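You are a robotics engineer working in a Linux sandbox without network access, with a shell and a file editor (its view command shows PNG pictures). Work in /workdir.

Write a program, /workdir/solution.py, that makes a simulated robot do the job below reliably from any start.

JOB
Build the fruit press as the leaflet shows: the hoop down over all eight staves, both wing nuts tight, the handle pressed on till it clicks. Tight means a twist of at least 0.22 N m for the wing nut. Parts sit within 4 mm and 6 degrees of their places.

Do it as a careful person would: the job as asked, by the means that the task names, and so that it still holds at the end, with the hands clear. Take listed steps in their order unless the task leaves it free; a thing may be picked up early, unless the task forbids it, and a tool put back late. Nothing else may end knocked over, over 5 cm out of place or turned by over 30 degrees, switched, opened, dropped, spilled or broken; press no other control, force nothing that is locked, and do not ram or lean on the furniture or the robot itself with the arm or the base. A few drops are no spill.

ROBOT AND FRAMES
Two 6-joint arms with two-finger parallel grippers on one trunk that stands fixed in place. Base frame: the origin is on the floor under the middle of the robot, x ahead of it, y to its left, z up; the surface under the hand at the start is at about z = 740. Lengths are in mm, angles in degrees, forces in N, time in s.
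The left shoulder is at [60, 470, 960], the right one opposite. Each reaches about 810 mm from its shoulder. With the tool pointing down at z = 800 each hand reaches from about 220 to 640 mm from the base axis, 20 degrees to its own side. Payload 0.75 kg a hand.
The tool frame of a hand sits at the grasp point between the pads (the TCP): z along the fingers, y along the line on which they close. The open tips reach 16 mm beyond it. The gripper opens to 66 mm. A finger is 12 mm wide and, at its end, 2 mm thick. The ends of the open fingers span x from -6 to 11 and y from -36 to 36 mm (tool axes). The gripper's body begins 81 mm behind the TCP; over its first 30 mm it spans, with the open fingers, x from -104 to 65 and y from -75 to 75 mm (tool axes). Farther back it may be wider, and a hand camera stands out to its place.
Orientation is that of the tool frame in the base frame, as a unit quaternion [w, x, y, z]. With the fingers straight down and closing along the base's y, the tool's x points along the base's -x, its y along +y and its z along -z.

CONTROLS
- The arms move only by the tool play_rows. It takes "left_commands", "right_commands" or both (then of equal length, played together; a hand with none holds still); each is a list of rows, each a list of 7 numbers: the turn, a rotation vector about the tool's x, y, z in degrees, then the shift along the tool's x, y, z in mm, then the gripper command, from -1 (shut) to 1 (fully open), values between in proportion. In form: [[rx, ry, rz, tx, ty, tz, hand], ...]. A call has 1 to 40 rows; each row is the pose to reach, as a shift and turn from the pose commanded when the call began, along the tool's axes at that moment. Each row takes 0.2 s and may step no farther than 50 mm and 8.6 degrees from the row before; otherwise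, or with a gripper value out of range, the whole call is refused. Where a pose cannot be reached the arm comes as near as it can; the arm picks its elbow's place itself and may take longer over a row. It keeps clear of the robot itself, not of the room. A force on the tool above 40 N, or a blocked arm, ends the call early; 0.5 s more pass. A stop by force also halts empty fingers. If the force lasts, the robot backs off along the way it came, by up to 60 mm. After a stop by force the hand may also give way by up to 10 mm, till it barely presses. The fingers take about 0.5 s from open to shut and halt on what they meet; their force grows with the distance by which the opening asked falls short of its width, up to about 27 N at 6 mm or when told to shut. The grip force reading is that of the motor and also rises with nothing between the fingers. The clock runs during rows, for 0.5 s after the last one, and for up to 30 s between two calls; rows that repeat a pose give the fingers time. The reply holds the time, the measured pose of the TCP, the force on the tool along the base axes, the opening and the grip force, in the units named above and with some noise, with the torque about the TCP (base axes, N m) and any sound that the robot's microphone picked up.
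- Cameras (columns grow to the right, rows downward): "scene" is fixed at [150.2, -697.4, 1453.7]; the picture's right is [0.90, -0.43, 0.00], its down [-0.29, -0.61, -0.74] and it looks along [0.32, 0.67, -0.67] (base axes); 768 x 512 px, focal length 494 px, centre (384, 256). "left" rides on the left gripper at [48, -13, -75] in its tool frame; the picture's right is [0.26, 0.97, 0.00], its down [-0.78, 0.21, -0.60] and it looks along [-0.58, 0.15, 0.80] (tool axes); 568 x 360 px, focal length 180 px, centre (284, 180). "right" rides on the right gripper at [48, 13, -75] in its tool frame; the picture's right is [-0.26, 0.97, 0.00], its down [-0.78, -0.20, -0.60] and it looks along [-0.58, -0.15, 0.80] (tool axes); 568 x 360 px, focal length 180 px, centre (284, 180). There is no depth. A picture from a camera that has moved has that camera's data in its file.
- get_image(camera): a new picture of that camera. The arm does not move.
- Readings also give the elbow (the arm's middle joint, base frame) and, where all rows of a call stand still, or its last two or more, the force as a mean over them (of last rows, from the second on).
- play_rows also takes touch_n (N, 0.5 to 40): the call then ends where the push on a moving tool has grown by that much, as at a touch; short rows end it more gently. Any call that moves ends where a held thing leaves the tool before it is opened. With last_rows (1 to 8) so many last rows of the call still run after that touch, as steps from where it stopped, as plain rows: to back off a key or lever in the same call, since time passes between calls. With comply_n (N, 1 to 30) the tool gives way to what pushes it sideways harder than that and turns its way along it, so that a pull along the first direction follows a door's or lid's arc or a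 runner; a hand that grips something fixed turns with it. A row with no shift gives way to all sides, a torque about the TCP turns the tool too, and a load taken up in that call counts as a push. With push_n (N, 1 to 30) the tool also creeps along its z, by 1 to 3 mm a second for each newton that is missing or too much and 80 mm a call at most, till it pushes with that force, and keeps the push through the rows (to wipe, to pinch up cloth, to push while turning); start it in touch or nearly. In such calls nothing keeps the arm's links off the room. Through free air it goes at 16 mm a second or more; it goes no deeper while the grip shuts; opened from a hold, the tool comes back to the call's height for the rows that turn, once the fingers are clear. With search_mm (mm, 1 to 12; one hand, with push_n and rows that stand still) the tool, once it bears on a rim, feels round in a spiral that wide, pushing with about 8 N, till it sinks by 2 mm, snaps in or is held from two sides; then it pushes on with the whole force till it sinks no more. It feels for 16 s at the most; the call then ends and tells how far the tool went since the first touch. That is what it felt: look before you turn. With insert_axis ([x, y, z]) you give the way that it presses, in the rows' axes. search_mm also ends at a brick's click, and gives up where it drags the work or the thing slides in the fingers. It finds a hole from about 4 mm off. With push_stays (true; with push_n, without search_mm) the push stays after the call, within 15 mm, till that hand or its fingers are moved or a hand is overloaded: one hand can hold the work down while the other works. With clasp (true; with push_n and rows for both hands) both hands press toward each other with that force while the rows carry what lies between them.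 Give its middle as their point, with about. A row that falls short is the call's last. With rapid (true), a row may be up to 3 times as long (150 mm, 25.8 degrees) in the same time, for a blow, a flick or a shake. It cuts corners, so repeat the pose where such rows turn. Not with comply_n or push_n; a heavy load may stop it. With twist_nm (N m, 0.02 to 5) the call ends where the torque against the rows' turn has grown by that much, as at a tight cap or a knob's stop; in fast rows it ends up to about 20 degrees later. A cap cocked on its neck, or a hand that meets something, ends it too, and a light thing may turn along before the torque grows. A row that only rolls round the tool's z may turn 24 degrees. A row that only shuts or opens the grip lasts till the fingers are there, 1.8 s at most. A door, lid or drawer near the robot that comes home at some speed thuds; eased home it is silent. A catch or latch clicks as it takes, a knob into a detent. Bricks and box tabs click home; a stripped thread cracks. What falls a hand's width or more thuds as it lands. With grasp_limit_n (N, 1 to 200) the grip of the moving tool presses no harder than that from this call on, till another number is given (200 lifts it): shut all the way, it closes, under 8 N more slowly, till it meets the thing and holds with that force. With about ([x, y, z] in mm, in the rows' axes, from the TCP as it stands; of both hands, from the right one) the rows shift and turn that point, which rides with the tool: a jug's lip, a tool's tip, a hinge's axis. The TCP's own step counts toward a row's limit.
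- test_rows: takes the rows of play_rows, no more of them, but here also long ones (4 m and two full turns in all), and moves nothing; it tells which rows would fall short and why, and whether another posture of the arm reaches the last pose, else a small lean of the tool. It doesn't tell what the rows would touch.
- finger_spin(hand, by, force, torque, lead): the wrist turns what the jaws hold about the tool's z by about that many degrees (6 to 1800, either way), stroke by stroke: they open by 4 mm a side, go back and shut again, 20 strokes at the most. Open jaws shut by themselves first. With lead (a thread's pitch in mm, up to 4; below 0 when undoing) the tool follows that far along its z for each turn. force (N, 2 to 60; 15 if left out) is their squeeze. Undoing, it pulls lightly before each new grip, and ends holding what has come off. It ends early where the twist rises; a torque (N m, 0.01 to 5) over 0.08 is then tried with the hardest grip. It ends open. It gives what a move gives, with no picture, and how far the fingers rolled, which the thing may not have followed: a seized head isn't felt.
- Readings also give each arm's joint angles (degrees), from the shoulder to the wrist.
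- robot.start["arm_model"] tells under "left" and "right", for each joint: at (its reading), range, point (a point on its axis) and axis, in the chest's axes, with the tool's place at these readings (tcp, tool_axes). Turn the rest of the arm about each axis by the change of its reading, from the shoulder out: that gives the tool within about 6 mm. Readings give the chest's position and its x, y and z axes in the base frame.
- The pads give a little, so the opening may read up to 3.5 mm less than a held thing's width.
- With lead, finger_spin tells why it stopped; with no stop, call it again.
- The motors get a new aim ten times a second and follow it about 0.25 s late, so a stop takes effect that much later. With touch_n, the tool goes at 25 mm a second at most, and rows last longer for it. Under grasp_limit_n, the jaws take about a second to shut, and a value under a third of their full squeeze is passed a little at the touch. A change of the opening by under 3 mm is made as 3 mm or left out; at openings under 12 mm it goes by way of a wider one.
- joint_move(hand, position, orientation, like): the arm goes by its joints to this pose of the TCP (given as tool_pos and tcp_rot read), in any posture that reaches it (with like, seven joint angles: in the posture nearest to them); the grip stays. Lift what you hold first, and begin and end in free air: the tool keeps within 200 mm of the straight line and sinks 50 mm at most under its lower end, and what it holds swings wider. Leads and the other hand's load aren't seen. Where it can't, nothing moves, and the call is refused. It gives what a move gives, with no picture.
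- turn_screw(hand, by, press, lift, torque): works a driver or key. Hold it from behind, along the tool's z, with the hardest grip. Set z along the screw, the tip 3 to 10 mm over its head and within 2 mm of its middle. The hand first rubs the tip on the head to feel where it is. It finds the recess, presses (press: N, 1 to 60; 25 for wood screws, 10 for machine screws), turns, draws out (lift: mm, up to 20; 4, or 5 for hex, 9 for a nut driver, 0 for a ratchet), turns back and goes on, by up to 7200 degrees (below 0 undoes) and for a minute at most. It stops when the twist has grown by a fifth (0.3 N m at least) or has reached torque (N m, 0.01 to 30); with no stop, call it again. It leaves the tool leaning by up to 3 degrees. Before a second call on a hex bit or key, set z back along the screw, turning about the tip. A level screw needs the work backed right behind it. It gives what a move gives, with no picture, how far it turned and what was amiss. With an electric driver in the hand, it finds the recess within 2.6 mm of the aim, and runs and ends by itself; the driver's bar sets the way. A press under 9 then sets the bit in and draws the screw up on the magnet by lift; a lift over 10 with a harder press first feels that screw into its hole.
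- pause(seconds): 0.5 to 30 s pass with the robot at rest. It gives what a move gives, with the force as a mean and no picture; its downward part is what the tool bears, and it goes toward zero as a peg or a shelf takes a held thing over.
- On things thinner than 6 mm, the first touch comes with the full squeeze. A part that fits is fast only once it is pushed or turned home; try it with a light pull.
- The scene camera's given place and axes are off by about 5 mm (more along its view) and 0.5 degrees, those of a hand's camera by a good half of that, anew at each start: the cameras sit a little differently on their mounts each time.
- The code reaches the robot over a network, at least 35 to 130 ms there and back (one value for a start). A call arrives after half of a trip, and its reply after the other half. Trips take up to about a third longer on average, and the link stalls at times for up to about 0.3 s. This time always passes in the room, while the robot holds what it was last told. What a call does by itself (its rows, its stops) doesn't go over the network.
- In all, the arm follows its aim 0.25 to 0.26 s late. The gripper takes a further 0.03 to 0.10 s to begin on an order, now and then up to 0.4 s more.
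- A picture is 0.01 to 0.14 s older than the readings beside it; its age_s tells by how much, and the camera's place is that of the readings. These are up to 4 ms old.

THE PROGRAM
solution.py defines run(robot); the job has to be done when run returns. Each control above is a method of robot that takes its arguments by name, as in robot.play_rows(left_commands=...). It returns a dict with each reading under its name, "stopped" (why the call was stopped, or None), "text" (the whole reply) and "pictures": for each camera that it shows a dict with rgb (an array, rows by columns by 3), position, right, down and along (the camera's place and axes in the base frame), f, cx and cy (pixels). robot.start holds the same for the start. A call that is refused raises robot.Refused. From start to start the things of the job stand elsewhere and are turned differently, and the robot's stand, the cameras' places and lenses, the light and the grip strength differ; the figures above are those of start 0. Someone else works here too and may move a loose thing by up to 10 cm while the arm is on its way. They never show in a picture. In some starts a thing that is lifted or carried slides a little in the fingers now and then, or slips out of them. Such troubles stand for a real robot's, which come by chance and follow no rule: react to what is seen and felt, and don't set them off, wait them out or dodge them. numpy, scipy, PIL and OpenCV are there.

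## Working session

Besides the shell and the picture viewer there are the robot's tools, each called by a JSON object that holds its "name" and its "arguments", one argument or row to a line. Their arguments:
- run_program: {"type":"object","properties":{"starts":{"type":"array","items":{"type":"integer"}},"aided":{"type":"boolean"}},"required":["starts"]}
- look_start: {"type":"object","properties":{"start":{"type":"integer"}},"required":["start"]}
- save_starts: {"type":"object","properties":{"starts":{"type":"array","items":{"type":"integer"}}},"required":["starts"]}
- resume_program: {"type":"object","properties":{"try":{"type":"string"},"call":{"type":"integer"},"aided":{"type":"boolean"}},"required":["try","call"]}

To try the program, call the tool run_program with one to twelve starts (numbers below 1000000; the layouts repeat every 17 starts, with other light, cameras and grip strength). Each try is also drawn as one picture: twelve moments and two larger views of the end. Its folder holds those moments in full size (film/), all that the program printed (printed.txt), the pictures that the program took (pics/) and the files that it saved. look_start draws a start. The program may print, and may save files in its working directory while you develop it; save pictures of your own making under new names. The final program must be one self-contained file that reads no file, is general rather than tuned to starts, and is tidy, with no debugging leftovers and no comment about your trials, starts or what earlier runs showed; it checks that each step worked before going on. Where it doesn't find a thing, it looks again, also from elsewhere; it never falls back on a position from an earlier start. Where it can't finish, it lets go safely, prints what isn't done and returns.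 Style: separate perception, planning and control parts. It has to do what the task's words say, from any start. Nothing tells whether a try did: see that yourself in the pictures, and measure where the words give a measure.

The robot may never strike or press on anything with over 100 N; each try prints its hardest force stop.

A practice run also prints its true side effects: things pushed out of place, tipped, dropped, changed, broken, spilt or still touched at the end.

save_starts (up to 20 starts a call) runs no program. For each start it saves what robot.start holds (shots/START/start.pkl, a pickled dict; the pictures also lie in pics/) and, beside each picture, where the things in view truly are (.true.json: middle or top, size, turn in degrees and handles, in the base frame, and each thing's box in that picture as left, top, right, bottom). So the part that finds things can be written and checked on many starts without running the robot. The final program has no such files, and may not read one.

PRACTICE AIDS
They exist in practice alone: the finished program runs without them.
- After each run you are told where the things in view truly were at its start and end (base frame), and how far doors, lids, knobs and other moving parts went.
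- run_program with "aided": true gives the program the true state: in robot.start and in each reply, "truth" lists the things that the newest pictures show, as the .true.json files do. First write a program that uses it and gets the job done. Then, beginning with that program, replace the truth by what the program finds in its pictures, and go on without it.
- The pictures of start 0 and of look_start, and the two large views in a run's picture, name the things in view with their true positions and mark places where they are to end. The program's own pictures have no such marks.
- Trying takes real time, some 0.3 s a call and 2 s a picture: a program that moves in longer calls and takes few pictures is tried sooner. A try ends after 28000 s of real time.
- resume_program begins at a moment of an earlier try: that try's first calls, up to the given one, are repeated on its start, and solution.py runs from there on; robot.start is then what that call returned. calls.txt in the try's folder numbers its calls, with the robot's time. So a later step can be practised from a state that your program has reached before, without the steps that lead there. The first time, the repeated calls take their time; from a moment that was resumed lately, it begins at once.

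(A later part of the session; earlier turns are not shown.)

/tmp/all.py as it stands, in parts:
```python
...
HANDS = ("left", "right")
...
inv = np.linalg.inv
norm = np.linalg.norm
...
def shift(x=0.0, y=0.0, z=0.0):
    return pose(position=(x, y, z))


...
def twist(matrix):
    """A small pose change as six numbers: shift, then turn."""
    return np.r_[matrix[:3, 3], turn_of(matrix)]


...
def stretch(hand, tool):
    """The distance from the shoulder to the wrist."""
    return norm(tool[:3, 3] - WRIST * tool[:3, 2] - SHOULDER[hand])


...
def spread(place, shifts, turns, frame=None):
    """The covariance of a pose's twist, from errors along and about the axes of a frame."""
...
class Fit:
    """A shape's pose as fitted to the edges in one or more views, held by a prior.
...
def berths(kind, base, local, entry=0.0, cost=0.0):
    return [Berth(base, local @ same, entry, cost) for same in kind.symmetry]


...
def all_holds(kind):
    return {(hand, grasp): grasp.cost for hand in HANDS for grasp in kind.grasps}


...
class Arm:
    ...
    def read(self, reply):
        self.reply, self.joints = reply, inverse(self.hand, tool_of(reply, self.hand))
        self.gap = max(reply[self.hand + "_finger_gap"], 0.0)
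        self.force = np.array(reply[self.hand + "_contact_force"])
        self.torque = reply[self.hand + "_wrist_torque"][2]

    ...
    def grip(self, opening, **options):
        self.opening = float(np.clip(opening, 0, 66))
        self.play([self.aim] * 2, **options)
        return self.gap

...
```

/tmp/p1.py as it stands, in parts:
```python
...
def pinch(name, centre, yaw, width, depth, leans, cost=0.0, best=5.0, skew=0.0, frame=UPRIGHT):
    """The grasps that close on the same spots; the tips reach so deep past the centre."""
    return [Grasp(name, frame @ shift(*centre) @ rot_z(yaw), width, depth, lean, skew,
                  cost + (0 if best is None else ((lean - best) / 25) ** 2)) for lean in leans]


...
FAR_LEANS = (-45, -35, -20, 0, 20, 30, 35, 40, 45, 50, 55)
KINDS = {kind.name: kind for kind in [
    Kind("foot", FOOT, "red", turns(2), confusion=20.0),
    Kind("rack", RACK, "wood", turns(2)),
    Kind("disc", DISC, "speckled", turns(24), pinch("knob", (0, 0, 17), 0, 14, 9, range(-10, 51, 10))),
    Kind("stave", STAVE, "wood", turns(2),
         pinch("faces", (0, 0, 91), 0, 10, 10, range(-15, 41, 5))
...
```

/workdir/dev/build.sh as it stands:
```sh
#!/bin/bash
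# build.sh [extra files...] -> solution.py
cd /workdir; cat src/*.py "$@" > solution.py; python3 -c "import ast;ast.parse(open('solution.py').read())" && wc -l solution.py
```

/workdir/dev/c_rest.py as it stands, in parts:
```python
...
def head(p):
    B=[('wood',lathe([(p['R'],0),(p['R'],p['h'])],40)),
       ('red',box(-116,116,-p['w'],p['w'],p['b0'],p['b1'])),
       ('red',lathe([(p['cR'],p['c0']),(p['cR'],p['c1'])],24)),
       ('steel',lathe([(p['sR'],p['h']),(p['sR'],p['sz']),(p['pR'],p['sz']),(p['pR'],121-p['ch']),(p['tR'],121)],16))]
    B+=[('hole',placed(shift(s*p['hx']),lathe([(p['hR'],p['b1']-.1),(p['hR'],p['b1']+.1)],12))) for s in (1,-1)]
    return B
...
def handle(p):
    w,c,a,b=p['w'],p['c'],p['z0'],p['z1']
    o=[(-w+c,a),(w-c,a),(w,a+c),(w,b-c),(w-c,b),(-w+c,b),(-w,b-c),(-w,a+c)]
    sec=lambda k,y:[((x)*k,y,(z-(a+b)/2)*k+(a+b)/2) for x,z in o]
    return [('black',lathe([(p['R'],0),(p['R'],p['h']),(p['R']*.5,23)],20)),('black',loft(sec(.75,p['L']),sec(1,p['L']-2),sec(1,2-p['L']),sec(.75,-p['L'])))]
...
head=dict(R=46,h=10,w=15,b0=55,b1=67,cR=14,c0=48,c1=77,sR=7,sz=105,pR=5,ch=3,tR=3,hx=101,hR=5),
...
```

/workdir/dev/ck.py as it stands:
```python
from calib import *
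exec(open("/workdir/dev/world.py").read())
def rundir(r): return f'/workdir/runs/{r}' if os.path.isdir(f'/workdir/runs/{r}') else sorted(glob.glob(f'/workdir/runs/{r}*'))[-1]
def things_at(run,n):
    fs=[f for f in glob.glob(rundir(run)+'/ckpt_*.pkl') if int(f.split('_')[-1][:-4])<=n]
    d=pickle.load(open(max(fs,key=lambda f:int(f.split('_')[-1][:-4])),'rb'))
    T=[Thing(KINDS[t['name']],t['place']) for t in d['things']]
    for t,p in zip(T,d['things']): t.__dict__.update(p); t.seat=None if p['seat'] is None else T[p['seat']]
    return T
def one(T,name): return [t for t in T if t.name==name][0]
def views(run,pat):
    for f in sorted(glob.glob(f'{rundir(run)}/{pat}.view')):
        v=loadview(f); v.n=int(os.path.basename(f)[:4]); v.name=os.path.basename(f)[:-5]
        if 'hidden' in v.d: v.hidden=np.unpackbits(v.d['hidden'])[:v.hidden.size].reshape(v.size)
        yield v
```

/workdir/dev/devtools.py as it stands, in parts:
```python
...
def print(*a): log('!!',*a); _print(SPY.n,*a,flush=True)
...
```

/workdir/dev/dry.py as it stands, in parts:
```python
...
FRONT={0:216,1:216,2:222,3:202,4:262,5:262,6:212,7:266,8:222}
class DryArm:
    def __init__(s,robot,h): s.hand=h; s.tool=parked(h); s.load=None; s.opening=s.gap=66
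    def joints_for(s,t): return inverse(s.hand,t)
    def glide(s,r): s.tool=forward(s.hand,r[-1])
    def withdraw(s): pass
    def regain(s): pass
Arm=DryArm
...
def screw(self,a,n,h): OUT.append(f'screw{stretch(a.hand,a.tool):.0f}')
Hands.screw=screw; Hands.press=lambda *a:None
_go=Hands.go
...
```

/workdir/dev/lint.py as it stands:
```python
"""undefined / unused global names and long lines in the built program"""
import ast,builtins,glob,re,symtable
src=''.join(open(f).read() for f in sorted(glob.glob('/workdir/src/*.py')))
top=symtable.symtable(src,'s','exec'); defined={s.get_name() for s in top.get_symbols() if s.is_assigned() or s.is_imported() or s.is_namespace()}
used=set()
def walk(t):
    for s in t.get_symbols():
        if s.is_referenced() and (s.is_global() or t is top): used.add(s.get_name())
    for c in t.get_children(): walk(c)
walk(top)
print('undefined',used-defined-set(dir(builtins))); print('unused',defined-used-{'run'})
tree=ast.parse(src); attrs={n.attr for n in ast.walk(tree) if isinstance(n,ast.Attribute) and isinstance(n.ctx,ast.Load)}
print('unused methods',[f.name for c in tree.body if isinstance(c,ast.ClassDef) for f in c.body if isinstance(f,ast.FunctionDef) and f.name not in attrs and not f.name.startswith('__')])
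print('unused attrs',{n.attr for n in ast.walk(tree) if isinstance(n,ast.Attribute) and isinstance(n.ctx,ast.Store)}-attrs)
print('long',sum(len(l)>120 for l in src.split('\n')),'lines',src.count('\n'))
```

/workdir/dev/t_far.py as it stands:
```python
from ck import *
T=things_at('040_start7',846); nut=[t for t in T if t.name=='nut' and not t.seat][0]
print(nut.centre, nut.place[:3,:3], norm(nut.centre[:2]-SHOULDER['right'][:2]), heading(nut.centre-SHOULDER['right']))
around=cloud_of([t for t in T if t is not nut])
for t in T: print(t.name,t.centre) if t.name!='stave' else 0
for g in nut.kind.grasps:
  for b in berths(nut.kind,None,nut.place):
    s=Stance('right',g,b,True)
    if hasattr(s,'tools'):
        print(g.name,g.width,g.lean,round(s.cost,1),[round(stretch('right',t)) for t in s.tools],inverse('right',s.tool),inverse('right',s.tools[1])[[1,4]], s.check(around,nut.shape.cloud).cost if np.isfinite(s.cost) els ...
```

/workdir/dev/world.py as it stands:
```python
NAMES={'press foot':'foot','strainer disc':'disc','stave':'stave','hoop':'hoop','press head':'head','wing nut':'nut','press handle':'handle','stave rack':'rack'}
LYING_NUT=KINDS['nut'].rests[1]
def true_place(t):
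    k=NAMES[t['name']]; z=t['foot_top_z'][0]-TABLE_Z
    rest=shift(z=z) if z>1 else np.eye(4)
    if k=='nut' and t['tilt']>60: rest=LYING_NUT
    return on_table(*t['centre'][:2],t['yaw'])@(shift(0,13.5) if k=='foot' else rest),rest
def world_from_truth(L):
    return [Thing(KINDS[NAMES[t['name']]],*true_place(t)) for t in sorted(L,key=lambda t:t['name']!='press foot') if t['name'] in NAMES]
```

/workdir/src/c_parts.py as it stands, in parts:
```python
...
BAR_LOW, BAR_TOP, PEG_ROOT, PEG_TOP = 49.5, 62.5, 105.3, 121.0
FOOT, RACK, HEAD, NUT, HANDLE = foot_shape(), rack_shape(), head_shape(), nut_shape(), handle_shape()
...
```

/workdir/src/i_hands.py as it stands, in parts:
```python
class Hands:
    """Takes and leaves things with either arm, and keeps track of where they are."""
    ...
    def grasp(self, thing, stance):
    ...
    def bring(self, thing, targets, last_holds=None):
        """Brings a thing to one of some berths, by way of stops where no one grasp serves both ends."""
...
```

```bash
cd /workdir/dev; cat > ed.py <<'E'
def sub(f,a,b):
    if '/' not in f and not f.endswith('.py'): f=f'/workdir/src/{f}.py'
    s=open(f).read(); assert s.count(a)>=1,(f,a); open(f,'w').write(s.replace(a,b,1))
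E
python3 p1.py; python3 - <<'E'
from ed import sub
sub('c_parts','''        grasps += pinch("wing", (10, 0, 9), flip, 21, 5, range(-55, 56, 5), cost + 2, None, skew, lying)
''','''        for grasp in pinch("wing", (10, 0, 9), flip, 19, 5, FAR_LEANS, cost + 2, None, skew, lying):
            grasp.give = 9.0
            grasps.append(grasp)
''')
sub('c_parts','''    With a tilt the part is left on its edge, to drop flat by itself.
    """

    def __init__(self, name, frame, width, depth, lean, skew, cost):
        self.name, self.width, self.lean, self.cost, self.skew, self.tilt = name, width, lean, cost, skew, None
''','''    With a tilt the part is left on its edge, to drop flat by itself.  The gap may differ from the width by its give.
    """

    def __init__(self, name, frame, width, depth, lean, skew, cost):
        self.name, self.width, self.lean, self.cost, self.skew = name, width, lean, cost, skew
        self.tilt, self.give = None, 4.5
''')
sub('i_hands','if not -4.5 < arm.grip(0) - grasp.width < 4:','if abs(arm.grip(0) - grasp.width) > grasp.give:')
E
cd ..; dev/build.sh; cd dev; python3 t_far.py | tail -12; python3 - <<'E'
from ck import *
R=[]
for r in sorted(glob.glob('/workdir/runs/040_*')):
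    for v in views(os.path.basename(r),'*handle'):
        pl=v.d['place']; oth=[(KINDS[k].shape,p) for k,p in v.d['others']]
        f=Fit([v],HANDLE,pl,spread(pl,3,3),oth,pl,(1.6,.9,.9)); R.append(f'{f.support:.2f}/{f.seen:.0f}/{norm(twist(inv(pl)@f.place)[:3]):.1f}')
print(*R)
E
```

```text
2254 solution.py
nut [373.92  99.83 950.46]
nut [ 701.56 -116.76  749.1 ]
disc [375.35  -2.04 802.66]
wing 19 -45 inf [585, 583, 567, 547] [  33.77   70.29   41.06  -32.11   29.71 -135.56] [66.47 31.44] 
wing 19 -45 inf [577, 574, 558, 535] [ 28.63  67.57  46.74   6.5   20.86 171.61] [63.83 23.04] 
wing 19 45 inf [589, 587, 571, 550] [ 33.62  71.15  38.39 -30.36  31.17  42.35] [67.36 32.92] 
wing 19 50 inf [579, 576, 559, 537] [ 34.08  69.03  45.59 -45.04  24.13  57.11] [65.13 25.58] 
wing 19 55 9.8 [570, 567, 550, 525] [ 34.52  68.11  50.63 -66.13  20.15  78.21] [64.07 21.01] 13.128847883701908
wing 19 40 inf [593, 592, 576, 556] [28.73 71.8  34.6   3.67 33.7  -5.49] [68.16 35.83] 
wing 19 45 10.5 [581, 578, 562, 539] [28.65 68.3  44.33  6.   22.53 -7.84] [64.6  24.72] 11.25619324071341
wing 19 50 inf [570, 567, 549, 524] [ 28.58  66.49  50.96  11.5   12.85 -13.36] [62.65 14.97] 
wing 19 55 inf [561, 557, 538, 512] [ 28.51  65.7   55.81  38.15   4.49 -40.01] [61.71  6.27] 
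0.74/135/1.1 0.70/154/1.2 0.72/111/1.8 0.75/111/1.3 0.72/109/2.0 0.72/109/2.2 0.72/110/2.2 0.75/135/0.7 0.65/80/2.2 0.61/83/3.4 0.55/43/1.1 0.51/46/3.7 0.52/43/1.0 0.51/43/0.8 0.53/43/0.6 0.61/73/0.3 0.70/133/0.3 0.67/155/0.4 0.68/122/0.5 0.70/128/1.1 0.70/121/0.6 0.66/126/0.6 0.68/127/0.9 0.74/135/0.4 0.68/126/0.6 0.62/133/0.8 0.63/103/1.5 0.58/104/2.0 0.62/104/0.9 0.60/103/1.4 0.50/105/0.9 0.64/124/0.7 0.58/116/3.4 0.53/121/1.8 0.58/96/0.8 0.63/96/0.9 0.59/95/1.3 0.56/96/0.5 0.53/96/0.6 0.58/95/1.6 0.72/139/0.5 0.67/144/0.5 0.67/122/0.9 0.65/125/0.8 0.62/127/0.7 0.63/127/0.6 0.67/127/0.6 0.76/140/0.3
```

```bash
cd /workdir/dev; export OMP_NUM_THREADS=1 OPENBLAS_NUM_THREADS=1; (timeout 560 python3 dry.py 0 1 2 3 4 5 6 7 8 > /tmp/d1.txt 2>&1 &  timeout 560 python3 dry.py 9 10 11 12 13 14 15 16 > /tmp/d2.txt 2>&1; wait); cat /tmp/d1.txt /tmp/d2.txt | grep -v "is built" | sed -E 's/stav:[a-z]+-?[0-9]+\([0-9],[0-9]\) //g' | cut -c1-520
```

```text
Traceback (most recent call last):
  File "/workdir/dev/dry.py", line 36, in <module>
    RNG=np.random.default_rng(s); J=Job(None); J.hands.things=world(s); J.hands.front=FRONT.get(s%17,240); J.steps.pop(0); OUT.clear(); t0=time.time(); J.run()
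                                                                                                                                                        ~~~~~^^
  File "/workdir/src/j_job.py", line 23, in run
    self.persist(self.steps[0][0])
    ~~~~~~~~~~~~^^^^^^^^^^^^^^^^^^
  File "/workdir/src/j_job.py", line 39, in persist
    return step()
  File "/workdir/src/j_job.py", line 84, in lay_out_nuts
    self.put_aside(nut, [hand], path)
    ~~~~~~~~~~~~~~^^^^^^^^^^^^^^^^^^^
  File "/workdir/src/j_job.py", line 74, in put_aside
    hands.bring(thing, places)
    ~~~~~~~~~~~^^^^^^^^^^^^^^^
  File "/workdir/src/i_hands.py", line 243, in bring
    self.take(thing, start)
    ~~~~~~~~~^^^^^^^^^^^^^^
  File "/workdir/dev/dry.py", line 14, in take
    a=self.arms[st.hand]; a.opening=st.opening; t.place=st.place; self.travel(a,st.tools[3]); a.tool=st.tools[1]; a.load=t; OUT.append(f'skew{st.grasp.skew}') if st.grasp.skew else 0; a.grasp=st.grasp; a.held=inv(st.grasp.tool); a.gap=st.grasp.width; t.seat=None; self.c=st.cost
                                                                  ~~~~~~~~~~~^^^^^^^^^^^^^^^
  File "/workdir/src/i_hands.py", line 42, in travel
    self.go(arm, target)
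    ~~~~~~~^^^^^^^^^^^^^
  File "/workdir/dev/dry.py", line 25, in go
    try: _go(self,arm,target)
         ~~~^^^^^^^^^^^^^^^^^
  File "/workdir/src/i_hands.py", line 48, in go
    route = plan_route(arm.hand, start, goal, arm.solid, cloud, widening)
                                              ^^^^^^^^^
AttributeError: 'DryArm' object has no attribute 'solid'
Traceback (most recent call last):
  File "/workdir/dev/dry.py", line 36, in <module>
    RNG=np.random.default_rng(s); J=Job(None); J.hands.things=world(s); J.hands.front=FRONT.get(s%17,240); J.steps.pop(0); OUT.clear(); t0=time.time(); J.run()
                                                                                                                                                        ~~~~~^^
  File "/workdir/src/j_job.py", line 23, in run
    self.persist(self.steps[0][0])
    ~~~~~~~~~~~~^^^^^^^^^^^^^^^^^^
  File "/workdir/src/j_job.py", line 39, in persist
    return step()
  File "/workdir/src/j_job.py", line 84, in lay_out_nuts
    self.put_aside(nut, [hand], path)
    ~~~~~~~~~~~~~~^^^^^^^^^^^^^^^^^^^
  File "/workdir/src/j_job.py", line 74, in put_aside
    hands.bring(thing, places)
    ~~~~~~~~~~~^^^^^^^^^^^^^^^
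  File "/workdir/src/i_hands.py", line 243, in bring
    self.take(thing, start)
    ~~~~~~~~~^^^^^^^^^^^^^^
  File "/workdir/dev/dry.py", line 14, in take
    a=self.arms[st.hand]; a.opening=st.opening; t.place=st.place; self.travel(a,st.tools[3]); a.tool=st.tools[1]; a.load=t; OUT.append(f'skew{st.grasp.skew}') if st.grasp.skew else 0; a.grasp=st.grasp; a.held=inv(st.grasp.tool); a.gap=st.grasp.width; t.seat=None; self.c=st.cost
                                                                  ~~~~~~~~~~~^^^^^^^^^^^^^^^
  File "/workdir/src/i_hands.py", line 42, in travel
    self.go(arm, target)
    ~~~~~~~^^^^^^^^^^^^^
  File "/workdir/dev/dry.py", line 25, in go
    try: _go(self,arm,target)
         ~~~^^^^^^^^^^^^^^^^^
  File "/workdir/src/i_hands.py", line 48, in go
    route = plan_route(arm.hand, start, goal, arm.solid, cloud, widening)
                                              ^^^^^^^^^
AttributeError: 'DryArm' object has no attribute 'solid'
```

```bash
cd /workdir/dev; python3 - <<'E'
from ed import sub
sub('dry.py',"class DryArm:\n","class DryArm:\n    solid=Arm.solid\n")
sub('dry.py',"Hands.press=lambda *a:None","Hands.press=lambda *a:None; Hands.clicked=True")
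sub('dry.py',"""({self.c:.0f},{st.cost:.0f})\"""","""({self.c:.0f},{st.cost:.0f})\"+(f'r{max(stretch(st.hand,x) for x in st.tools):.0f}' if t.name=='handle' else '')""")
E
export OMP_NUM_THREADS=1 OPENBLAS_NUM_THREADS=1; (timeout 560 python3 dry.py 0 1 2 3 4 5 6 7 8 > /tmp/d1.txt 2>&1 &  timeout 560 python3 dry.py 9 10 11 12 13 14 15 16 > /tmp/d2.txt 2>&1; wait); cat /tmp/d1.txt /tmp/d2.txt | grep -v "is built" | sed -E 's/stav:[a-z]+-?[0-9]+\([0-9],[0-9]\) //g' | cut -c1-520 | head -40
```

```text
0 nut:rt75(4,6)@440,-450 disc:rk0(3,4)@560,-450 draw:l[375, 31, 105] draw:r[356, -5, 108] disc:rk0(3,3) hoop:rw0(0,0) head:ra20(1,1) nut:lt-65(1,9)@410,465 nut:lt0(0,0) screw517 nut:rt0(0,0) screw545 hand:lh-30(1,5)r565 176
1 nut:rt-65(1,11)@290,-135 nut:lt-25(1,2)@395,405 nut:rt-70(1,5)@395,-465 draw:l[355, 40, -74] draw:l[349, 8, -66] disc:rk40(9,6) hoop:rw0(0,0) head:ra20(1,1) nut:rt0(0,0) screw557 nut:lt0(0,0) screw502 hand:lh30(0,4)r563 117
2 nut:lt75(1,6)@380,390 nut:rt75(5,7)@290,-240 draw:r[360, -60, -74] draw:l[342, -25, -60] draw:r[358, -18, -62] disc:rk-10(3,3) hoop:rw0(0,0) head:ra10(1,1) nut:rt0(0,0) screw552 nut:lt0(0,0) screw524 hand:lh50(2,8)r581 72
3 nut:lt75(0,6)@395,360 nut:rt-45(2,2)@440,-450 disc:rk0(3,4)@485,-240 draw:r[366, -50, -64] draw:l[356, -11, -55] disc:rk0(3,3) hoop:rw0(0,0) head:ra20(1,1) nut:rt0(0,1) screw565 nut:lt0(0,0) screw519 hand:lh40(1,5)r572 74
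9 nut:lt-45(2,2)@410,390 nut:rt-65(1,8)@545,-495 disc:rk0(3,5)@425,-285 draw:r[361, -88, -60] draw:r[360, -19, -71] disc:rk0(3,3) hoop:rw0(0,0) head:ra20(1,1) nut:rt0(0,0) screw539 nut:lt0(0,0) screw529 hand:lh30(4,5)r582 71
10 nut:lt-40(2,0)@410,375 nut:rt-65(1,5)@395,-510 disc:rk0(3,6)@485,-270 draw:r[362, -72, -69] draw:r[366, -2, -81] disc:rk0(3,3) hoop:rw0(0,0) head:ra20(1,1) nut:rt0(0,0) screw540 nut:lt0(0,0) screw526 hand:lh-20(0,4)r578 79
11 nut:lt-60(2,3)@395,375 nut:rt-70(2,7)@380,-540 disc:rk0(3,7)@455,-270 draw:r[355, -85, -15] draw:r[365, 0, -55] disc:rk0(3,3) hoop:rw0(0,0) head:ra20(1,1) nut:rt0(0,10) screw579 nut:lt0(0,0) screw514 hand:lh-30(1,7)r585 58
12 nut:lt-70(4,4)@410,435 nut:rt-70(1,5)@395,-285 disc:rk0(3,4)@500,-315 draw:r[371, -106, 136] draw:r[371, -10, 115] disc:rk0(3,3) hoop:rw0(0,0) head:ra20(1,1) nut:lt0(0,0) screw526 nut:rt0(0,1) screw561 hand:lh40(1,5)r571 68
13 nut:lt-65(1,4)@410,420 nut:rt-70(3,6)@425,-525 disc:rk0(3,4)@545,-495 draw:r[371, -98, -56] draw:r[367, 3, -64] disc:rk0(3,3) hoop:rw0(0,0) head:ra20(1,1) nut:rt0(0,2) screw568 nut:lt0(0,0) screw514 hand:lb-35(4,22)r539@395,390 hand:lh-30(0,5)r574 89
14 nut:lt65(1,6)@395,375 nut:rt-105(0,14)@485,-270 nut:rt-50(4,3)@425,-285 disc:rk0(3,4)@320,-225 draw:l[414, -3, 75] draw:r[360, -29, 102] disc:rk0(3,3) hoop:rw10(0,0) head:ra10(1,1) nut:lt0(0,0) screw540 nut:rt0(0,0) screw522 skew45 hand:lb55(4,22)r586 144
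```

```bash
cd /workdir/dev; python3 - <<'E'
from ed import sub
sub('j_job','''            hands.bring(handle, berths(handle.kind, head, shift(z=PEG_TOP - 14), 14))
''','''            hands.bring(handle, berths(handle.kind, head, shift(z=PEG_TOP - 14), 14),
                        all_holds(handle.kind, lambda grasp: grasp.name == "hub"))
''')
sub('j_job','''        self.hands.bring(head, posts, {(hand, grasp): cost for (hand, grasp), cost in all_holds(head.kind).items()
                                       if grasp.name == "along" and 0 <= grasp.lean <= 30})
''','''        self.hands.bring(head, posts, all_holds(head.kind, lambda grasp: grasp.name == "along" and 0 <= grasp.lean <= 30))
''')
sub('f_plan','''def all_holds(kind):
    return {(hand, grasp): grasp.cost for hand in HANDS for grasp in kind.grasps}
''','''def all_holds(kind, wanted=None):
    """The cost of each hand's use of each wanted grasp."""
    return {(hand, grasp): grasp.cost for hand in HANDS for grasp in filter(wanted, kind.grasps)}
''')
E
cd ..; dev/build.sh dev/devtools.py; python3 dev/lint.py | tail -5
```

```text
2347 solution.py
undefined set()
unused set()
unused methods []
unused attrs {'outlines'}
long 11 lines 2255
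```

{"name": "run_program", "arguments": {
  "starts": [17,18,20,21,22,24,25,28,29,31,32,33],
  "aided": true
}}

```text
start 17: the program ran to its end; ended at 1587 s after 1178 calls; force stops 2, the hardest at 41 N; side effects: none; picture: runs/041_start17/film.png
truly, at the start (base frame, mm): press foot middle [540.0, -41.0, 845.0], turned 98.0 degrees; strainer disc middle [303.0, -124.0, 753.0], turned -71.0 degrees; stave middle [486.0, 291.0, 802.0], turned -103.0 degrees; stave middle [535.0, 279.0, 802.0], turned -103.0 degrees; stave middle [583.0, 268.0, 802.0], turned -103.0 degrees; stave middle [632.0, 256.0, 802.0], turned -103.0 degrees; stave middle [470.0, 223.0, 802.0], turned -103.0 degrees; stave middle [518.0, 211.0, 802.0], turned -103.0 degrees; stave middle [567.0, 200.0, 802.0], turned -103.0 degrees; stave middle [615.0, 188.0, 802.0], turned -103.0 degrees; hoop middle [345.0, -319.0, 749.0], turned 178.0 degrees; press head middle [570.0, -291.0, 800.0], turned 32.0 degrees; wing nut middle [324.0, -25.0, 749.0], turned 119.0 degrees; wing nut middle [561.0, 119.0, 749.0], turned -157.0 degrees; press handle middle [329.0, 181.0, 751.0], turned 97.0 degrees; stave rack middle [551.0, 240.0, 753.0], turned -103.0 degrees
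truly, at the end (base frame, mm): press foot middle [378.0, 0.0, 845.0], turned 97.0 degrees; strainer disc middle [367.0, -2.0, 803.0], turned 35.0 degrees; stave middle [331.0, -45.0, 840.0], turned 142.0 degrees; stave middle [419.0, 5.0, 840.0], turned -83.0 degrees; stave middle [399.0, 42.0, 840.0], turned -38.0 degrees; stave middle [408.0, -36.0, 840.0], turned 52.0 degrees; stave middle [311.0, -8.0, 840.0], turned -83.0 degrees; stave middle [372.0, -57.0, 840.0], turned -173.0 degrees; hoop middle [367.0, -2.0, 885.0], turned 46.0 degrees; press head middle [365.0, -2.0, 935.0], turned 97.0 degrees; wing nut middle [377.0, -101.0, 950.0], turned 165.0 degrees; wing nut middle [353.0, 97.0, 950.0], turned 122.0 degrees; press handle middle [365.0, -2.0, 993.0], turned 99.0 degrees
1177 The press is built.

start 18: the program ran to its end; ended at 1369 s after 1062 calls; force stops 0; side effects: none; picture: runs/041_start18/film.png
truly, at the start (base frame, mm): press foot middle [441.0, -8.0, 845.0], turned -79.0 degrees; strainer disc middle [626.0, -44.0, 753.0], turned -170.0 degrees; stave middle [401.0, 281.0, 802.0], turned -95.0 degrees; stave middle [451.0, 277.0, 802.0], turned -95.0 degrees; stave middle [501.0, 273.0, 802.0], turned -95.0 degrees; stave middle [551.0, 269.0, 802.0], turned -95.0 degrees; stave middle [395.0, 211.0, 802.0], turned -95.0 degrees; stave middle [445.0, 207.0, 802.0], turned -95.0 degrees; stave middle [495.0, 203.0, 802.0], turned -95.0 degrees; stave middle [545.0, 199.0, 802.0], turned -95.0 degrees; hoop middle [331.0, -312.0, 749.0], turned -159.0 degrees; press head middle [497.0, -313.0, 800.0], turned -92.0 degrees; wing nut middle [287.0, -131.0, 749.0], turned 90.0 degrees; wing nut middle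 [387.0, -182.0, 749.0], turned 74.0 degrees; press handle middle [509.0, 406.0, 751.0], turned 7.0 degrees; stave rack middle [473.0, 240.0, 753.0], turned -95.0 degrees
truly, at the end (base frame, mm): press foot middle [350.0, 2.0, 845.0], turned -73.0 degrees; strainer disc middle [362.0, 5.0, 803.0], turned 150.0 degrees; stave middle [315.0, 31.0, 840.0], turned -118.0 degrees; stave middle [338.0, -41.0, 840.0], turned 152.0 degrees; stave middle [416.0, 22.0, 840.0], turned -73.0 degrees; stave middle [389.0, 54.0, 840.0], turned 152.0 degrees; stave middle [412.0, -19.0, 840.0], turned 62.0 degrees; stave middle [311.0, -10.0, 840.0], turned 107.0 degrees; hoop middle [364.0, 4.0, 885.0], turned 76.0 degrees; press head middle [362.0, 6.0, 935.0], turned -73.0 degrees; wing nut middle [334.0, 102.0, 950.0], turned -66.0 degrees; wing nut middle [393.0, -90.0, 950.0], turned 175.0 degrees; press handle middle [362.0, 6.0, 993.0], turned 111.0 degrees
668 Trying again: the nut is not where it was.
1061 The press is built.

start 20: the program ran to its end; ended at 1510 s after 1117 calls; force stops 0; side effects: none; picture: runs/041_start20/film.png
truly, at the start (base frame, mm): press foot middle [456.0, -8.0, 845.0], turned -86.0 degrees; strainer disc middle [278.0, -75.0, 753.0], turned 179.0 degrees; stave middle [318.0, 235.0, 802.0], turned -92.0 degrees; stave middle [368.0, 233.0, 802.0], turned -92.0 degrees; stave middle [418.0, 231.0, 802.0], turned -92.0 degrees; stave middle [468.0, 229.0, 802.0], turned -92.0 degrees; stave middle [315.0, 165.0, 802.0], turned -92.0 degrees; stave middle [365.0, 163.0, 802.0], turned -92.0 degrees; stave middle [415.0, 161.0, 802.0], turned -92.0 degrees; stave middle [465.0, 159.0, 802.0], turned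 -92.0 degrees; hoop middle [324.0, -318.0, 749.0], turned 105.0 degrees; press head middle [624.0, -315.0, 800.0], turned 83.0 degrees; wing nut middle [461.0, -228.0, 749.0], turned -115.0 degrees; wing nut middle [287.0, 51.0, 749.0], turned 43.0 degrees; press handle middle [584.0, 225.0, 751.0], turned -4.0 degrees; stave rack middle [392.0, 197.0, 753.0], turned -92.0 degrees
truly, at the end (base frame, mm): press foot middle [336.0, -22.0, 845.0], turned -88.0 degrees; strainer disc middle [351.0, -20.0, 803.0], turned 15.0 degrees; stave middle [309.0, 16.0, 840.0], turned 47.0 degrees; stave middle [347.0, 34.0, 840.0], turned 2.0 degrees; stave middle [404.0, -19.0, 840.0], turned 93.0 degrees; stave middle [313.0, -62.0, 840.0], turned -42.0 degrees; stave middle [390.0, -58.0, 840.0], turned -132.0 degrees; stave middle [295.0, -24.0, 840.0], turned 93.0 degrees; stave middle [352.0, -76.0, 840.0], turned -178.0 degrees; hoop middle [351.0, -20.0, 885.0], turned -34.0 degrees; press head middle [351.0, -20.0, 935.0], turned 92.0 degrees; wing nut middle [354.0, -121.0, 950.0], turned -120.0 degrees; wing nut middle [346.0, 79.0, 950.0], turned -60.0 degrees; press handle middle [351.0, -20.0, 993.0], turned 91.0 degrees; stave rack middle [391.0, 197.0, 753.0], turned -92.0 degrees
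672 Trying again: the nut is not where it was.
1116 The press is built.

start 21: the program ran to its end; ended at 1689 s after 1257 calls; force stops 0; side effects: none; picture: runs/041_start21/film.png
truly, at the start (base frame, mm): press foot middle [495.0, -9.0, 845.0], turned -92.0 degrees; strainer disc middle [319.0, -209.0, 753.0], turned -127.0 degrees; stave middle [455.0, 297.0, 802.0], turned -92.0 degrees; stave middle [505.0, 295.0, 802.0], turned -92.0 degrees; stave middle [555.0, 294.0, 802.0], turned -92.0 degrees; stave middle [605.0, 292.0, 802.0], turned -92.0 degrees; stave middle [453.0, 227.0, 802.0], turned -92.0 degrees; stave middle [503.0, 225.0, 802.0], turned -92.0 degrees; stave middle [553.0, 224.0, 802.0], turned -92.0 degrees; stave middle [603.0, 222.0, 802.0], turned -92.0 degrees; hoop middle [348.0, -414.0, 749.0], turned -89.0 degrees; press head middle [558.0, -281.0, 800.0], turned 133.0 degrees; wing nut middle [423.0, 152.0, 749.0], turned 138.0 degrees; wing nut middle [368.0, 231.0, 749.0], turned 169.0 degrees; press handle middle [668.0, 113.0, 751.0], turned 172.0 degrees; stave rack middle [529.0, 260.0, 753.0], turned -92.0 degrees
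truly, at the end (base frame, mm): press foot middle [351.0, -4.0, 845.0], turned -90.0 degrees; strainer disc middle [365.0, -2.0, 803.0], turned 14.0 degrees; stave middle [325.0, 35.0, 840.0], turned 45.0 degrees; stave middle [326.0, -43.0, 840.0], turned 135.0 degrees; stave middle [419.0, -4.0, 840.0], turned -89.0 degrees; stave middle [403.0, 35.0, 840.0], turned 136.0 degrees; stave middle [404.0, -43.0, 840.0], turned -135.0 degrees; stave middle [310.0, -4.0, 840.0], turned -90.0 degrees; stave middle [364.0, -59.0, 840.0], turned -180.0 degrees; hoop middle [366.0, -5.0, 885.0], turned 81.0 degrees; press head middle [365.0, -3.0, 935.0], turned 90.0 degrees; wing nut middle [365.0, -104.0, 950.0], turned 36.0 degrees; wing nut middle [364.0, 96.0, 950.0], turned -63.0 degrees; press handle middle [365.0, -3.0, 993.0], turned -91.0 degrees
32 Trying again: the nut is not where it was.
81 Trying again: the nut lies otherwise than it seemed.
151 Trying again: the nut lies otherwise than it seemed.
297 Trying again: the fingers do not get round the foot.
1256 The press is built.

start 22: the program ran to its end; ended at 773 s after 654 calls; force stops 0; side effects: none; picture: runs/041_start22/film.png
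truly, at the start (base frame, mm): press foot middle [617.0, -116.0, 845.0], turned -81.0 degrees; strainer disc middle [371.0, -231.0, 753.0], turned -56.0 degrees; stave middle [444.0, 179.0, 802.0], turned -98.0 degrees; stave middle [494.0, 172.0, 802.0], turned -98.0 degrees; stave middle [543.0, 165.0, 802.0], turned -98.0 degrees; stave middle [593.0, 157.0, 802.0], turned -98.0 degrees; stave middle [434.0, 110.0, 802.0], turned -98.0 degrees; stave middle [484.0, 103.0, 802.0], turned -98.0 degrees; stave middle [533.0, 95.0, 802.0], turned -98.0 degrees; stave middle [583.0, 88.0, 802.0], turned -98.0 degrees; hoop middle [388.0, -435.0, 749.0], turned -33.0 degrees; press head middle [621.0, -370.0, 800.0], turned -141.0 degrees; wing nut middle [301.0, 126.0, 749.0], turned 90.0 degrees; wing nut middle [328.0, -67.0, 749.0], turned -57.0 degrees; press handle middle [678.0, 218.0, 751.0], turned 174.0 degrees; stave rack middle [514.0, 134.0, 753.0], turned -98.0 degrees
truly, at the end (base frame, mm): press foot middle [353.0, -41.0, 845.0], turned -81.0 degrees; strainer disc middle [365.0, -39.0, 803.0], turned -16.0 degrees; stave middle [444.0, 180.0, 802.0], turned -98.0 degrees; stave middle [357.0, 15.0, 840.0], turned 9.0 degrees; stave middle [315.0, -47.0, 840.0], turned -81.0 degrees; stave middle [316.0, -75.0, 842.0], turned -38.0 degrees; stave middle [434.0, 110.0, 802.0], turned -98.0 degrees; stave middle [484.0, 103.0, 802.0], turned -98.0 degrees; stave middle [421.0, -30.0, 840.0], turned -80.0 degrees; stave middle [376.0, -93.0, 840.0], turned -171.0 degrees; hoop middle [388.0, -435.0, 749.0], turned -33.0 degrees; press head middle [621.0, -370.0, 800.0], turned -141.0 degrees; wing nut middle [496.0, -298.0, 751.0], turned 81.0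 degrees; press handle middle [678.0, 218.0, 751.0], turned 174.0 degrees
608 Trying again: the stave does not sit as it should.
653 Stopped, because the stave is nowhere to be seen. Not done: the staves, the hoop, the head, the wing nuts, the handle.

start 24: the program ran to its end; ended at 1195 s after 804 calls; force stops 0; side effects: none; picture: runs/041_start24/film.png
truly, at the start (base frame, mm): press foot middle [494.0, -58.0, 845.0], turned -85.0 degrees; strainer disc middle [408.0, -269.0, 753.0], turned 130.0 degrees; stave middle [483.0, 240.0, 802.0], turned -89.0 degrees; stave middle [533.0, 241.0, 802.0], turned -89.0 degrees; stave middle [583.0, 242.0, 802.0], turned -89.0 degrees; stave middle [633.0, 243.0, 802.0], turned -89.0 degrees; stave middle [484.0, 170.0, 802.0], turned -89.0 degrees; stave middle [534.0, 171.0, 802.0], turned -89.0 degrees; stave middle [584.0, 172.0, 802.0], turned -89.0 degrees; stave middle [634.0, 173.0, 802.0], turned -89.0 degrees; hoop middle [419.0, -459.0, 749.0], turned 48.0 degrees; press head middle [626.0, -346.0, 800.0], turned 112.0 degrees; wing nut middle [419.0, 134.0, 749.0], turned 27.0 degrees; wing nut middle [692.0, -129.0, 749.0], turned 171.0 degrees; press handle middle [377.0, 241.0, 751.0], turned 48.0 degrees; stave rack middle [559.0, 207.0, 753.0], turned -89.0 degrees
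truly, at the end (base frame, mm): press foot middle [359.0, -6.0, 845.0], turned -87.0 degrees; strainer disc middle [373.0, -6.0, 803.0], turned -70.0 degrees; stave middle [332.0, 31.0, 840.0], turned -132.0 degrees; stave middle [337.0, -46.0, 840.0], turned -42.0 degrees; stave middle [377.0, -60.0, 840.0], turned -177.0 degrees; stave middle [410.0, 36.0, 840.0], turned -42.0 degrees; stave middle [414.0, -42.0, 840.0], turned 48.0 degrees; stave middle [318.0, -9.0, 840.0], turned -87.0 degrees; stave middle [428.0, -2.0, 840.0], turned -87.0 degrees; hoop middle [375.0, -5.0, 885.0], turned -105.0 degrees; press head middle [373.0, -5.0, 935.0], turned 93.0 degrees; wing nut middle [367.0, 95.0, 950.0], turned 118.0 degrees; wing nut middle [694.0, -129.0, 749.0], turned 172.0 degrees; press handle middle [377.0, 241.0, 751.0], turned 48.0 degrees
798 Trying again: the fingers did not get the nut.
801 Trying again: the nut lies otherwise than it seemed.
803 Stopped, because the nut cannot be brought to its place. Not done: the wing nuts, the handle.

start 25: the program ran to its end; ended at 1646 s after 1238 calls; force stops 0; side effects: none; picture: runs/041_start25/film.png
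truly, at the start (base frame, mm): press foot middle [441.0, -72.0, 845.0], turned -170.0 degrees; strainer disc middle [300.0, -268.0, 753.0], turned -74.0 degrees; stave middle [449.0, 194.0, 802.0], turned -102.0 degrees; stave middle [498.0, 184.0, 802.0], turned -102.0 degrees; stave middle [547.0, 173.0, 802.0], turned -102.0 degrees; stave middle [596.0, 163.0, 802.0], turned -102.0 degrees; stave middle [435.0, 126.0, 802.0], turned -102.0 degrees; stave middle [484.0, 115.0, 802.0], turned -102.0 degrees; stave middle [532.0, 105.0, 802.0], turned -102.0 degrees; stave middle [581.0, 94.0, 802.0], turned -102.0 degrees; hoop middle [304.0, -428.0, 749.0], turned -92.0 degrees; press head middle [534.0, -422.0, 800.0], turned -75.0 degrees; wing nut middle [271.0, -166.0, 749.0], turned 10.0 degrees; wing nut middle [265.0, -65.0, 749.0], turned 60.0 degrees; press handle middle [334.0, 163.0, 751.0], turned -16.0 degrees; stave rack middle [515.0, 144.0, 753.0], turned -102.0 degrees
truly, at the end (base frame, mm): press foot middle [372.0, -12.0, 845.0], turned 127.0 degrees; strainer disc middle [362.0, -19.0, 803.0], turned -105.0 degrees; stave middle [306.0, -12.0, 840.0], turned 82.0 degrees; stave middle [354.0, -74.0, 840.0], turned -7.0 degrees; stave middle [318.0, -53.0, 840.0], turned -52.0 degrees; stave middle [328.0, 24.0, 840.0], turned -143.0 degrees; hoop middle [361.0, -19.0, 885.0], turned 87.0 degrees; press head middle [361.0, -19.0, 935.0], turned -53.0 degrees; wing nut middle [422.0, -100.0, 950.0], turned 74.0 degrees; wing nut middle [301.0, 59.0, 950.0], turned -86.0 degrees; press handle middle [419.0, -222.0, 751.0], turned 129.0 degrees
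64 Trying again: the nut lies otherwise than it seemed.
72 Trying again: the arm fell short of a pose.
682 Trying again: the hoop is not where it was.
772 Trying again: the nut is not where it was.
1213 Trying again: the handle does not go in.
1215 Stopped, because there is no place for the handle. Not done: the handle.

start 28: the program ran to its end; ended at 1495 s after 1164 calls; force stops 0; side effects: none; picture: runs/041_start28/film.png
truly, at the start (base frame, mm): press foot middle [544.0, -20.0, 845.0], turned 37.0 degrees; strainer disc middle [302.0, -157.0, 753.0], turned -63.0 degrees; stave middle [404.0, 245.0, 802.0], turned -88.0 degrees; stave middle [454.0, 247.0, 802.0], turned -88.0 degrees; stave middle [504.0, 249.0, 802.0], turned -88.0 degrees; stave middle [554.0, 252.0, 802.0], turned -88.0 degrees; stave middle [407.0, 175.0, 802.0], turned -88.0 degrees; stave middle [457.0, 177.0, 802.0], turned -88.0 degrees; stave middle [507.0, 180.0, 802.0], turned -88.0 degrees; stave middle [557.0, 182.0, 802.0], turned -88.0 degrees; hoop middle [354.0, -373.0, 749.0], turned -129.0 degrees; press head middle [538.0, -387.0, 800.0], turned 87.0 degrees; wing nut middle [321.0, 47.0, 749.0], turned -112.0 degrees; wing nut middle [298.0, 280.0, 749.0], turned -67.0 degrees; press handle middle [550.0, 337.0, 751.0], turned 116.0 degrees; stave rack middle [481.0, 213.0, 753.0], turned -88.0 degrees
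truly, at the end (base frame, mm): press foot middle [350.0, -35.0, 845.0], turned -47.0 degrees; strainer disc middle [359.0, -24.0, 803.0], turned -40.0 degrees; stave middle [362.0, 29.0, 840.0], turned -2.0 degrees; stave middle [415.0, -28.0, 840.0], turned 88.0 degrees; stave middle [322.0, 15.0, 840.0], turned 43.0 degrees; stave middle [320.0, -63.0, 840.0], turned -47.0 degrees; stave middle [304.0, -24.0, 840.0], turned 88.0 degrees; stave middle [357.0, -80.0, 840.0], turned -2.0 degrees; stave middle [400.0, 12.0, 840.0], turned -47.0 degrees; hoop middle [359.0, -25.0, 885.0], turned 94.0 degrees; press head middle [358.0, -25.0, 935.0], turned 133.0 degrees; wing nut middle [427.0, -99.0, 950.0], turned 158.0 degrees; wing nut middle [292.0, 48.0, 950.0], turned 119.0 degrees; press handle middle [358.0, -25.0, 993.0], turned -50.0 degrees
30 Trying again: the nut lies otherwise than it seemed.
1163 The press is built.

start 29: the program ran to its end; ended at 1497 s after 1205 calls; force stops 0; side effects: none; picture: runs/041_start29/film.png
truly, at the start (base frame, mm): press foot middle [581.0, -75.0, 845.0], turned 102.0 degrees; strainer disc middle [394.0, -127.0, 753.0], turned 3.0 degrees; stave middle [454.0, 187.0, 802.0], turned -93.0 degrees; stave middle [504.0, 185.0, 802.0], turned -93.0 degrees; stave middle [554.0, 182.0, 802.0], turned -93.0 degrees; stave middle [604.0, 180.0, 802.0], turned -93.0 degrees; stave middle [451.0, 117.0, 802.0], turned -93.0 degrees; stave middle [501.0, 115.0, 802.0], turned -93.0 degrees; stave middle [551.0, 112.0, 802.0], turned -93.0 degrees; stave middle [601.0, 110.0, 802.0], turned -93.0 degrees; hoop middle [384.0, -444.0, 749.0], turned -100.0 degrees; press head middle [621.0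, -409.0, 800.0], turned 83.0 degrees; wing nut middle [361.0, 129.0, 749.0], turned -153.0 degrees; wing nut middle [388.0, -29.0, 749.0], turned -20.0 degrees; press handle middle [547.0, 318.0, 751.0], turned 158.0 degrees; stave rack middle [528.0, 148.0, 753.0], turned -93.0 degrees
truly, at the end (base frame, mm): press foot middle [386.0, -30.0, 845.0], turned 85.0 degrees; strainer disc middle [373.0, -28.0, 803.0], turned -54.0 degrees; stave middle [337.0, 14.0, 840.0], turned -140.0 degrees; stave middle [377.0, 26.0, 840.0], turned -5.0 degrees; stave middle [408.0, -70.0, 840.0], turned 40.0 degrees; stave middle [318.0, -24.0, 840.0], turned -95.0 degrees; stave middle [415.0, 6.0, 840.0], turned -50.0 degrees; stave middle [330.0, -64.0, 840.0], turned -50.0 degrees; stave middle [427.0, -33.0, 840.0], turned -95.0 degrees; stave middle [368.0, -83.0, 840.0], turned 175.0 degrees; hoop middle [373.0, -27.0, 885.0], turned -176.0 degrees; press head middle [372.0, -28.0, 935.0], turned 85.0 degrees; wing nut middle [381.0, 71.0, 950.0], turned 67.0 degrees; wing nut middle [363.0, -128.0, 950.0], turned -128.0 degrees; press handle middle [372.0, -28.0, 993.0], turned -97.0 degrees
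32 Trying again: the nut lies otherwise than it seemed.
193 Trying again: the foot is not where it was.
1204 The press is built.

start 31: the program ran to its end; ended at 1659 s after 1272 calls; force stops 0; side effects: none; picture: runs/041_start31/film.png
truly, at the start (base frame, mm): press foot middle [521.0, -65.0, 845.0], turned 69.0 degrees; strainer disc middle [313.0, -75.0, 753.0], turned 17.0 degrees; stave middle [376.0, 246.0, 802.0], turned -89.0 degrees; stave middle [426.0, 246.0, 802.0], turned -89.0 degrees; stave middle [476.0, 247.0, 802.0], turned -89.0 degrees; stave middle [526.0, 248.0, 802.0], turned -89.0 degrees; stave middle [377.0, 176.0, 802.0], turned -89.0 degrees; stave middle [427.0, 176.0, 802.0], turned -89.0 degrees; stave middle [477.0, 177.0, 802.0], turned -89.0 degrees; stave middle [527.0, 178.0, 802.0], turned -89.0 degrees; hoop middle [316.0, -398.0, 749.0], turned -83.0 degrees; press head middle [599.0, -374.0, 800.0], turned 54.0 degrees; wing nut middle [296.0, 96.0, 749.0], turned 24.0 degrees; wing nut middle [291.0, -198.0, 749.0], turned -36.0 degrees; press handle middle [630.0, 187.0, 751.0], turned -24.0 degrees; stave rack middle [451.0, 212.0, 753.0], turned -89.0 degrees
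truly, at the end (base frame, mm): press foot middle [391.0, -2.0, 845.0], turned 96.0 degrees; strainer disc middle [377.0, -2.0, 803.0], turned 110.0 degrees; stave middle [335.0, 31.0, 840.0], turned -129.0 degrees; stave middle [412.0, 39.0, 840.0], turned 141.0 degrees; stave middle [432.0, 2.0, 840.0], turned -84.0 degrees; stave middle [343.0, -46.0, 840.0], turned -39.0 degrees; stave middle [421.0, -38.0, 840.0], turned -129.0 degrees; stave middle [323.0, -10.0, 840.0], turned 96.0 degrees; stave middle [383.0, -58.0, 840.0], turned -174.0 degrees; hoop middle [379.0, -2.0, 885.0], turned 98.0 degrees; press head middle [378.0, -3.0, 935.0], turned 96.0 degrees; wing nut middle [367.0, 96.0, 950.0], turned 122.0 degrees; wing nut middle [388.0, -103.0, 950.0], turned -178.0 degrees; press handle middle [378.0, -3.0, 993.0], turned 96.0 degrees
95 Trying again: the nut lies otherwise than it seemed.
1271 The press is built.

start 32: the program ran to its end; ended at 1016 s after 922 calls; force stops 0; side effects: none; picture: runs/041_start32/film.png
truly, at the start (base frame, mm): press foot middle [586.0, -103.0, 845.0], turned -113.0 degrees; strainer disc middle [376.0, -228.0, 753.0], turned -89.0 degrees; stave middle [361.0, 199.0, 802.0], turned -84.0 degrees; stave middle [411.0, 204.0, 802.0], turned -84.0 degrees; stave middle [460.0, 210.0, 802.0], turned -84.0 degrees; stave middle [510.0, 215.0, 802.0], turned -84.0 degrees; stave middle [368.0, 130.0, 802.0], turned -84.0 degrees; stave middle [418.0, 135.0, 802.0], turned -84.0 degrees; stave middle [468.0, 140.0, 802.0], turned -84.0 degrees; stave middle [517.0, 145.0, 802.0], turned -84.0 degrees; hoop middle [339.0, -408.0, 749.0], turned -119.0 degrees; press head middle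 [559.0, -432.0, 800.0], turned -127.0 degrees; wing nut middle [326.0, -132.0, 749.0], turned -123.0 degrees; wing nut middle [384.0, 18.0, 749.0], turned -8.0 degrees; press handle middle [386.0, 359.0, 751.0], turned 107.0 degrees; stave rack middle [439.0, 172.0, 753.0], turned -84.0 degrees
truly, at the end (base frame, mm): press foot middle [357.0, -41.0, 845.0], turned -102.0 degrees; strainer disc middle [371.0, -43.0, 803.0], turned -43.0 degrees; stave middle [340.0, 2.0, 840.0], turned 33.0 degrees; stave middle [417.0, -14.0, 840.0], turned -58.0 degrees; stave middle [400.0, -90.0, 840.0], turned 34.0 degrees; stave middle [424.0, -55.0, 840.0], turned -102.0 degrees; stave middle [324.0, -74.0, 840.0], turned -57.0 degrees; stave middle [381.0, 10.0, 840.0], turned -12.0 degrees; stave middle [316.0, -33.0, 840.0], turned -102.0 degrees; stave middle [358.0, -97.0, 840.0], turned 168.0 degrees; hoop middle [371.0, -44.0, 885.0], turned 41.0 degrees; press head middle [371.0, -43.0, 935.0], turned -102.0 degrees; wing nut middle [480.0, -311.0, 751.0], turned -70.0 degrees; wing nut middle [531.0, 341.0, 751.0], turned -105.0 degrees; press handle middle [386.0, 359.0, 751.0], turned 107.0 degrees
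75 Trying again: stopped in row 4 (left hand): the held thing left the tool; the commanded pose is now the measured one.
76 Trying again: stopped in row 1 (left hand): the held thing left the tool; the commanded pose is now the measured one.
423 Trying again: the fingers do not get round the foot.
433 Trying again: the fingers do not get round the foot.
443 Trying again: the fingers do not get round the foot.
921 Stopped, because the nut cannot be brought to its place. Not done: the wing nuts, the handle.

start 33: the program ran to its end; ended at 1369 s after 1039 calls; force stops 0; side effects: none; picture: runs/041_start33/film.png
truly, at the start (base frame, mm): press foot middle [510.0, -19.0, 845.0], turned -84.0 degrees; strainer disc middle [316.0, -222.0, 753.0], turned 69.0 degrees; stave middle [484.0, 289.0, 802.0], turned -96.0 degrees; stave middle [534.0, 285.0, 802.0], turned -96.0 degrees; stave middle [584.0, 280.0, 802.0], turned -96.0 degrees; stave middle [633.0, 275.0, 802.0], turned -96.0 degrees; stave middle [477.0, 220.0, 802.0], turned -96.0 degrees; stave middle [527.0, 215.0, 802.0], turned -96.0 degrees; stave middle [577.0, 210.0, 802.0], turned -96.0 degrees; stave middle [627.0, 205.0, 802.0], turned -96.0 degrees; hoop middle [375.0, -469.0, 749.0], turned 91.0 degrees; press head middle [568.0, -271.0, 800.0], turned 144.0 degrees; wing nut middle [318.0, -64.0, 749.0], turned -77.0 degrees; wing nut middle [368.0, 79.0, 749.0], turned 92.0 degrees; press handle middle [368.0, 354.0, 751.0], turned 141.0 degrees; stave rack middle [555.0, 247.0, 753.0], turned -96.0 degrees
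truly, at the end (base frame, mm): press foot middle [339.0, 3.0, 845.0], turned -68.0 degrees; strainer disc middle [354.0, 8.0, 803.0], turned -149.0 degrees; stave middle [301.0, 29.0, 840.0], turned -113.0 degrees; stave middle [330.0, -42.0, 840.0], turned 157.0 degrees; stave middle [402.0, -13.0, 840.0], turned -113.0 degrees; stave middle [372.0, -42.0, 840.0], turned -158.0 degrees; stave middle [372.0, 59.0, 840.0], turned -23.0 degrees; stave middle [300.0, -12.0, 840.0], turned -68.0 degrees; stave middle [402.0, 29.0, 840.0], turned -68.0 degrees; hoop middle [353.0, 7.0, 885.0], turned -46.0 degrees; press head middle [353.0, 8.0, 935.0], turned 112.0 degrees; wing nut middle [389.0, -84.0, 950.0], turned 23.0 degrees; wing nut middle [314.0, 101.0, 950.0], turned -83.0 degrees; press handle middle [353.0, 8.0, 993.0], turned -68.0 degrees
30 Trying again: the nut lies otherwise than it seemed.
1038 The press is built.
```

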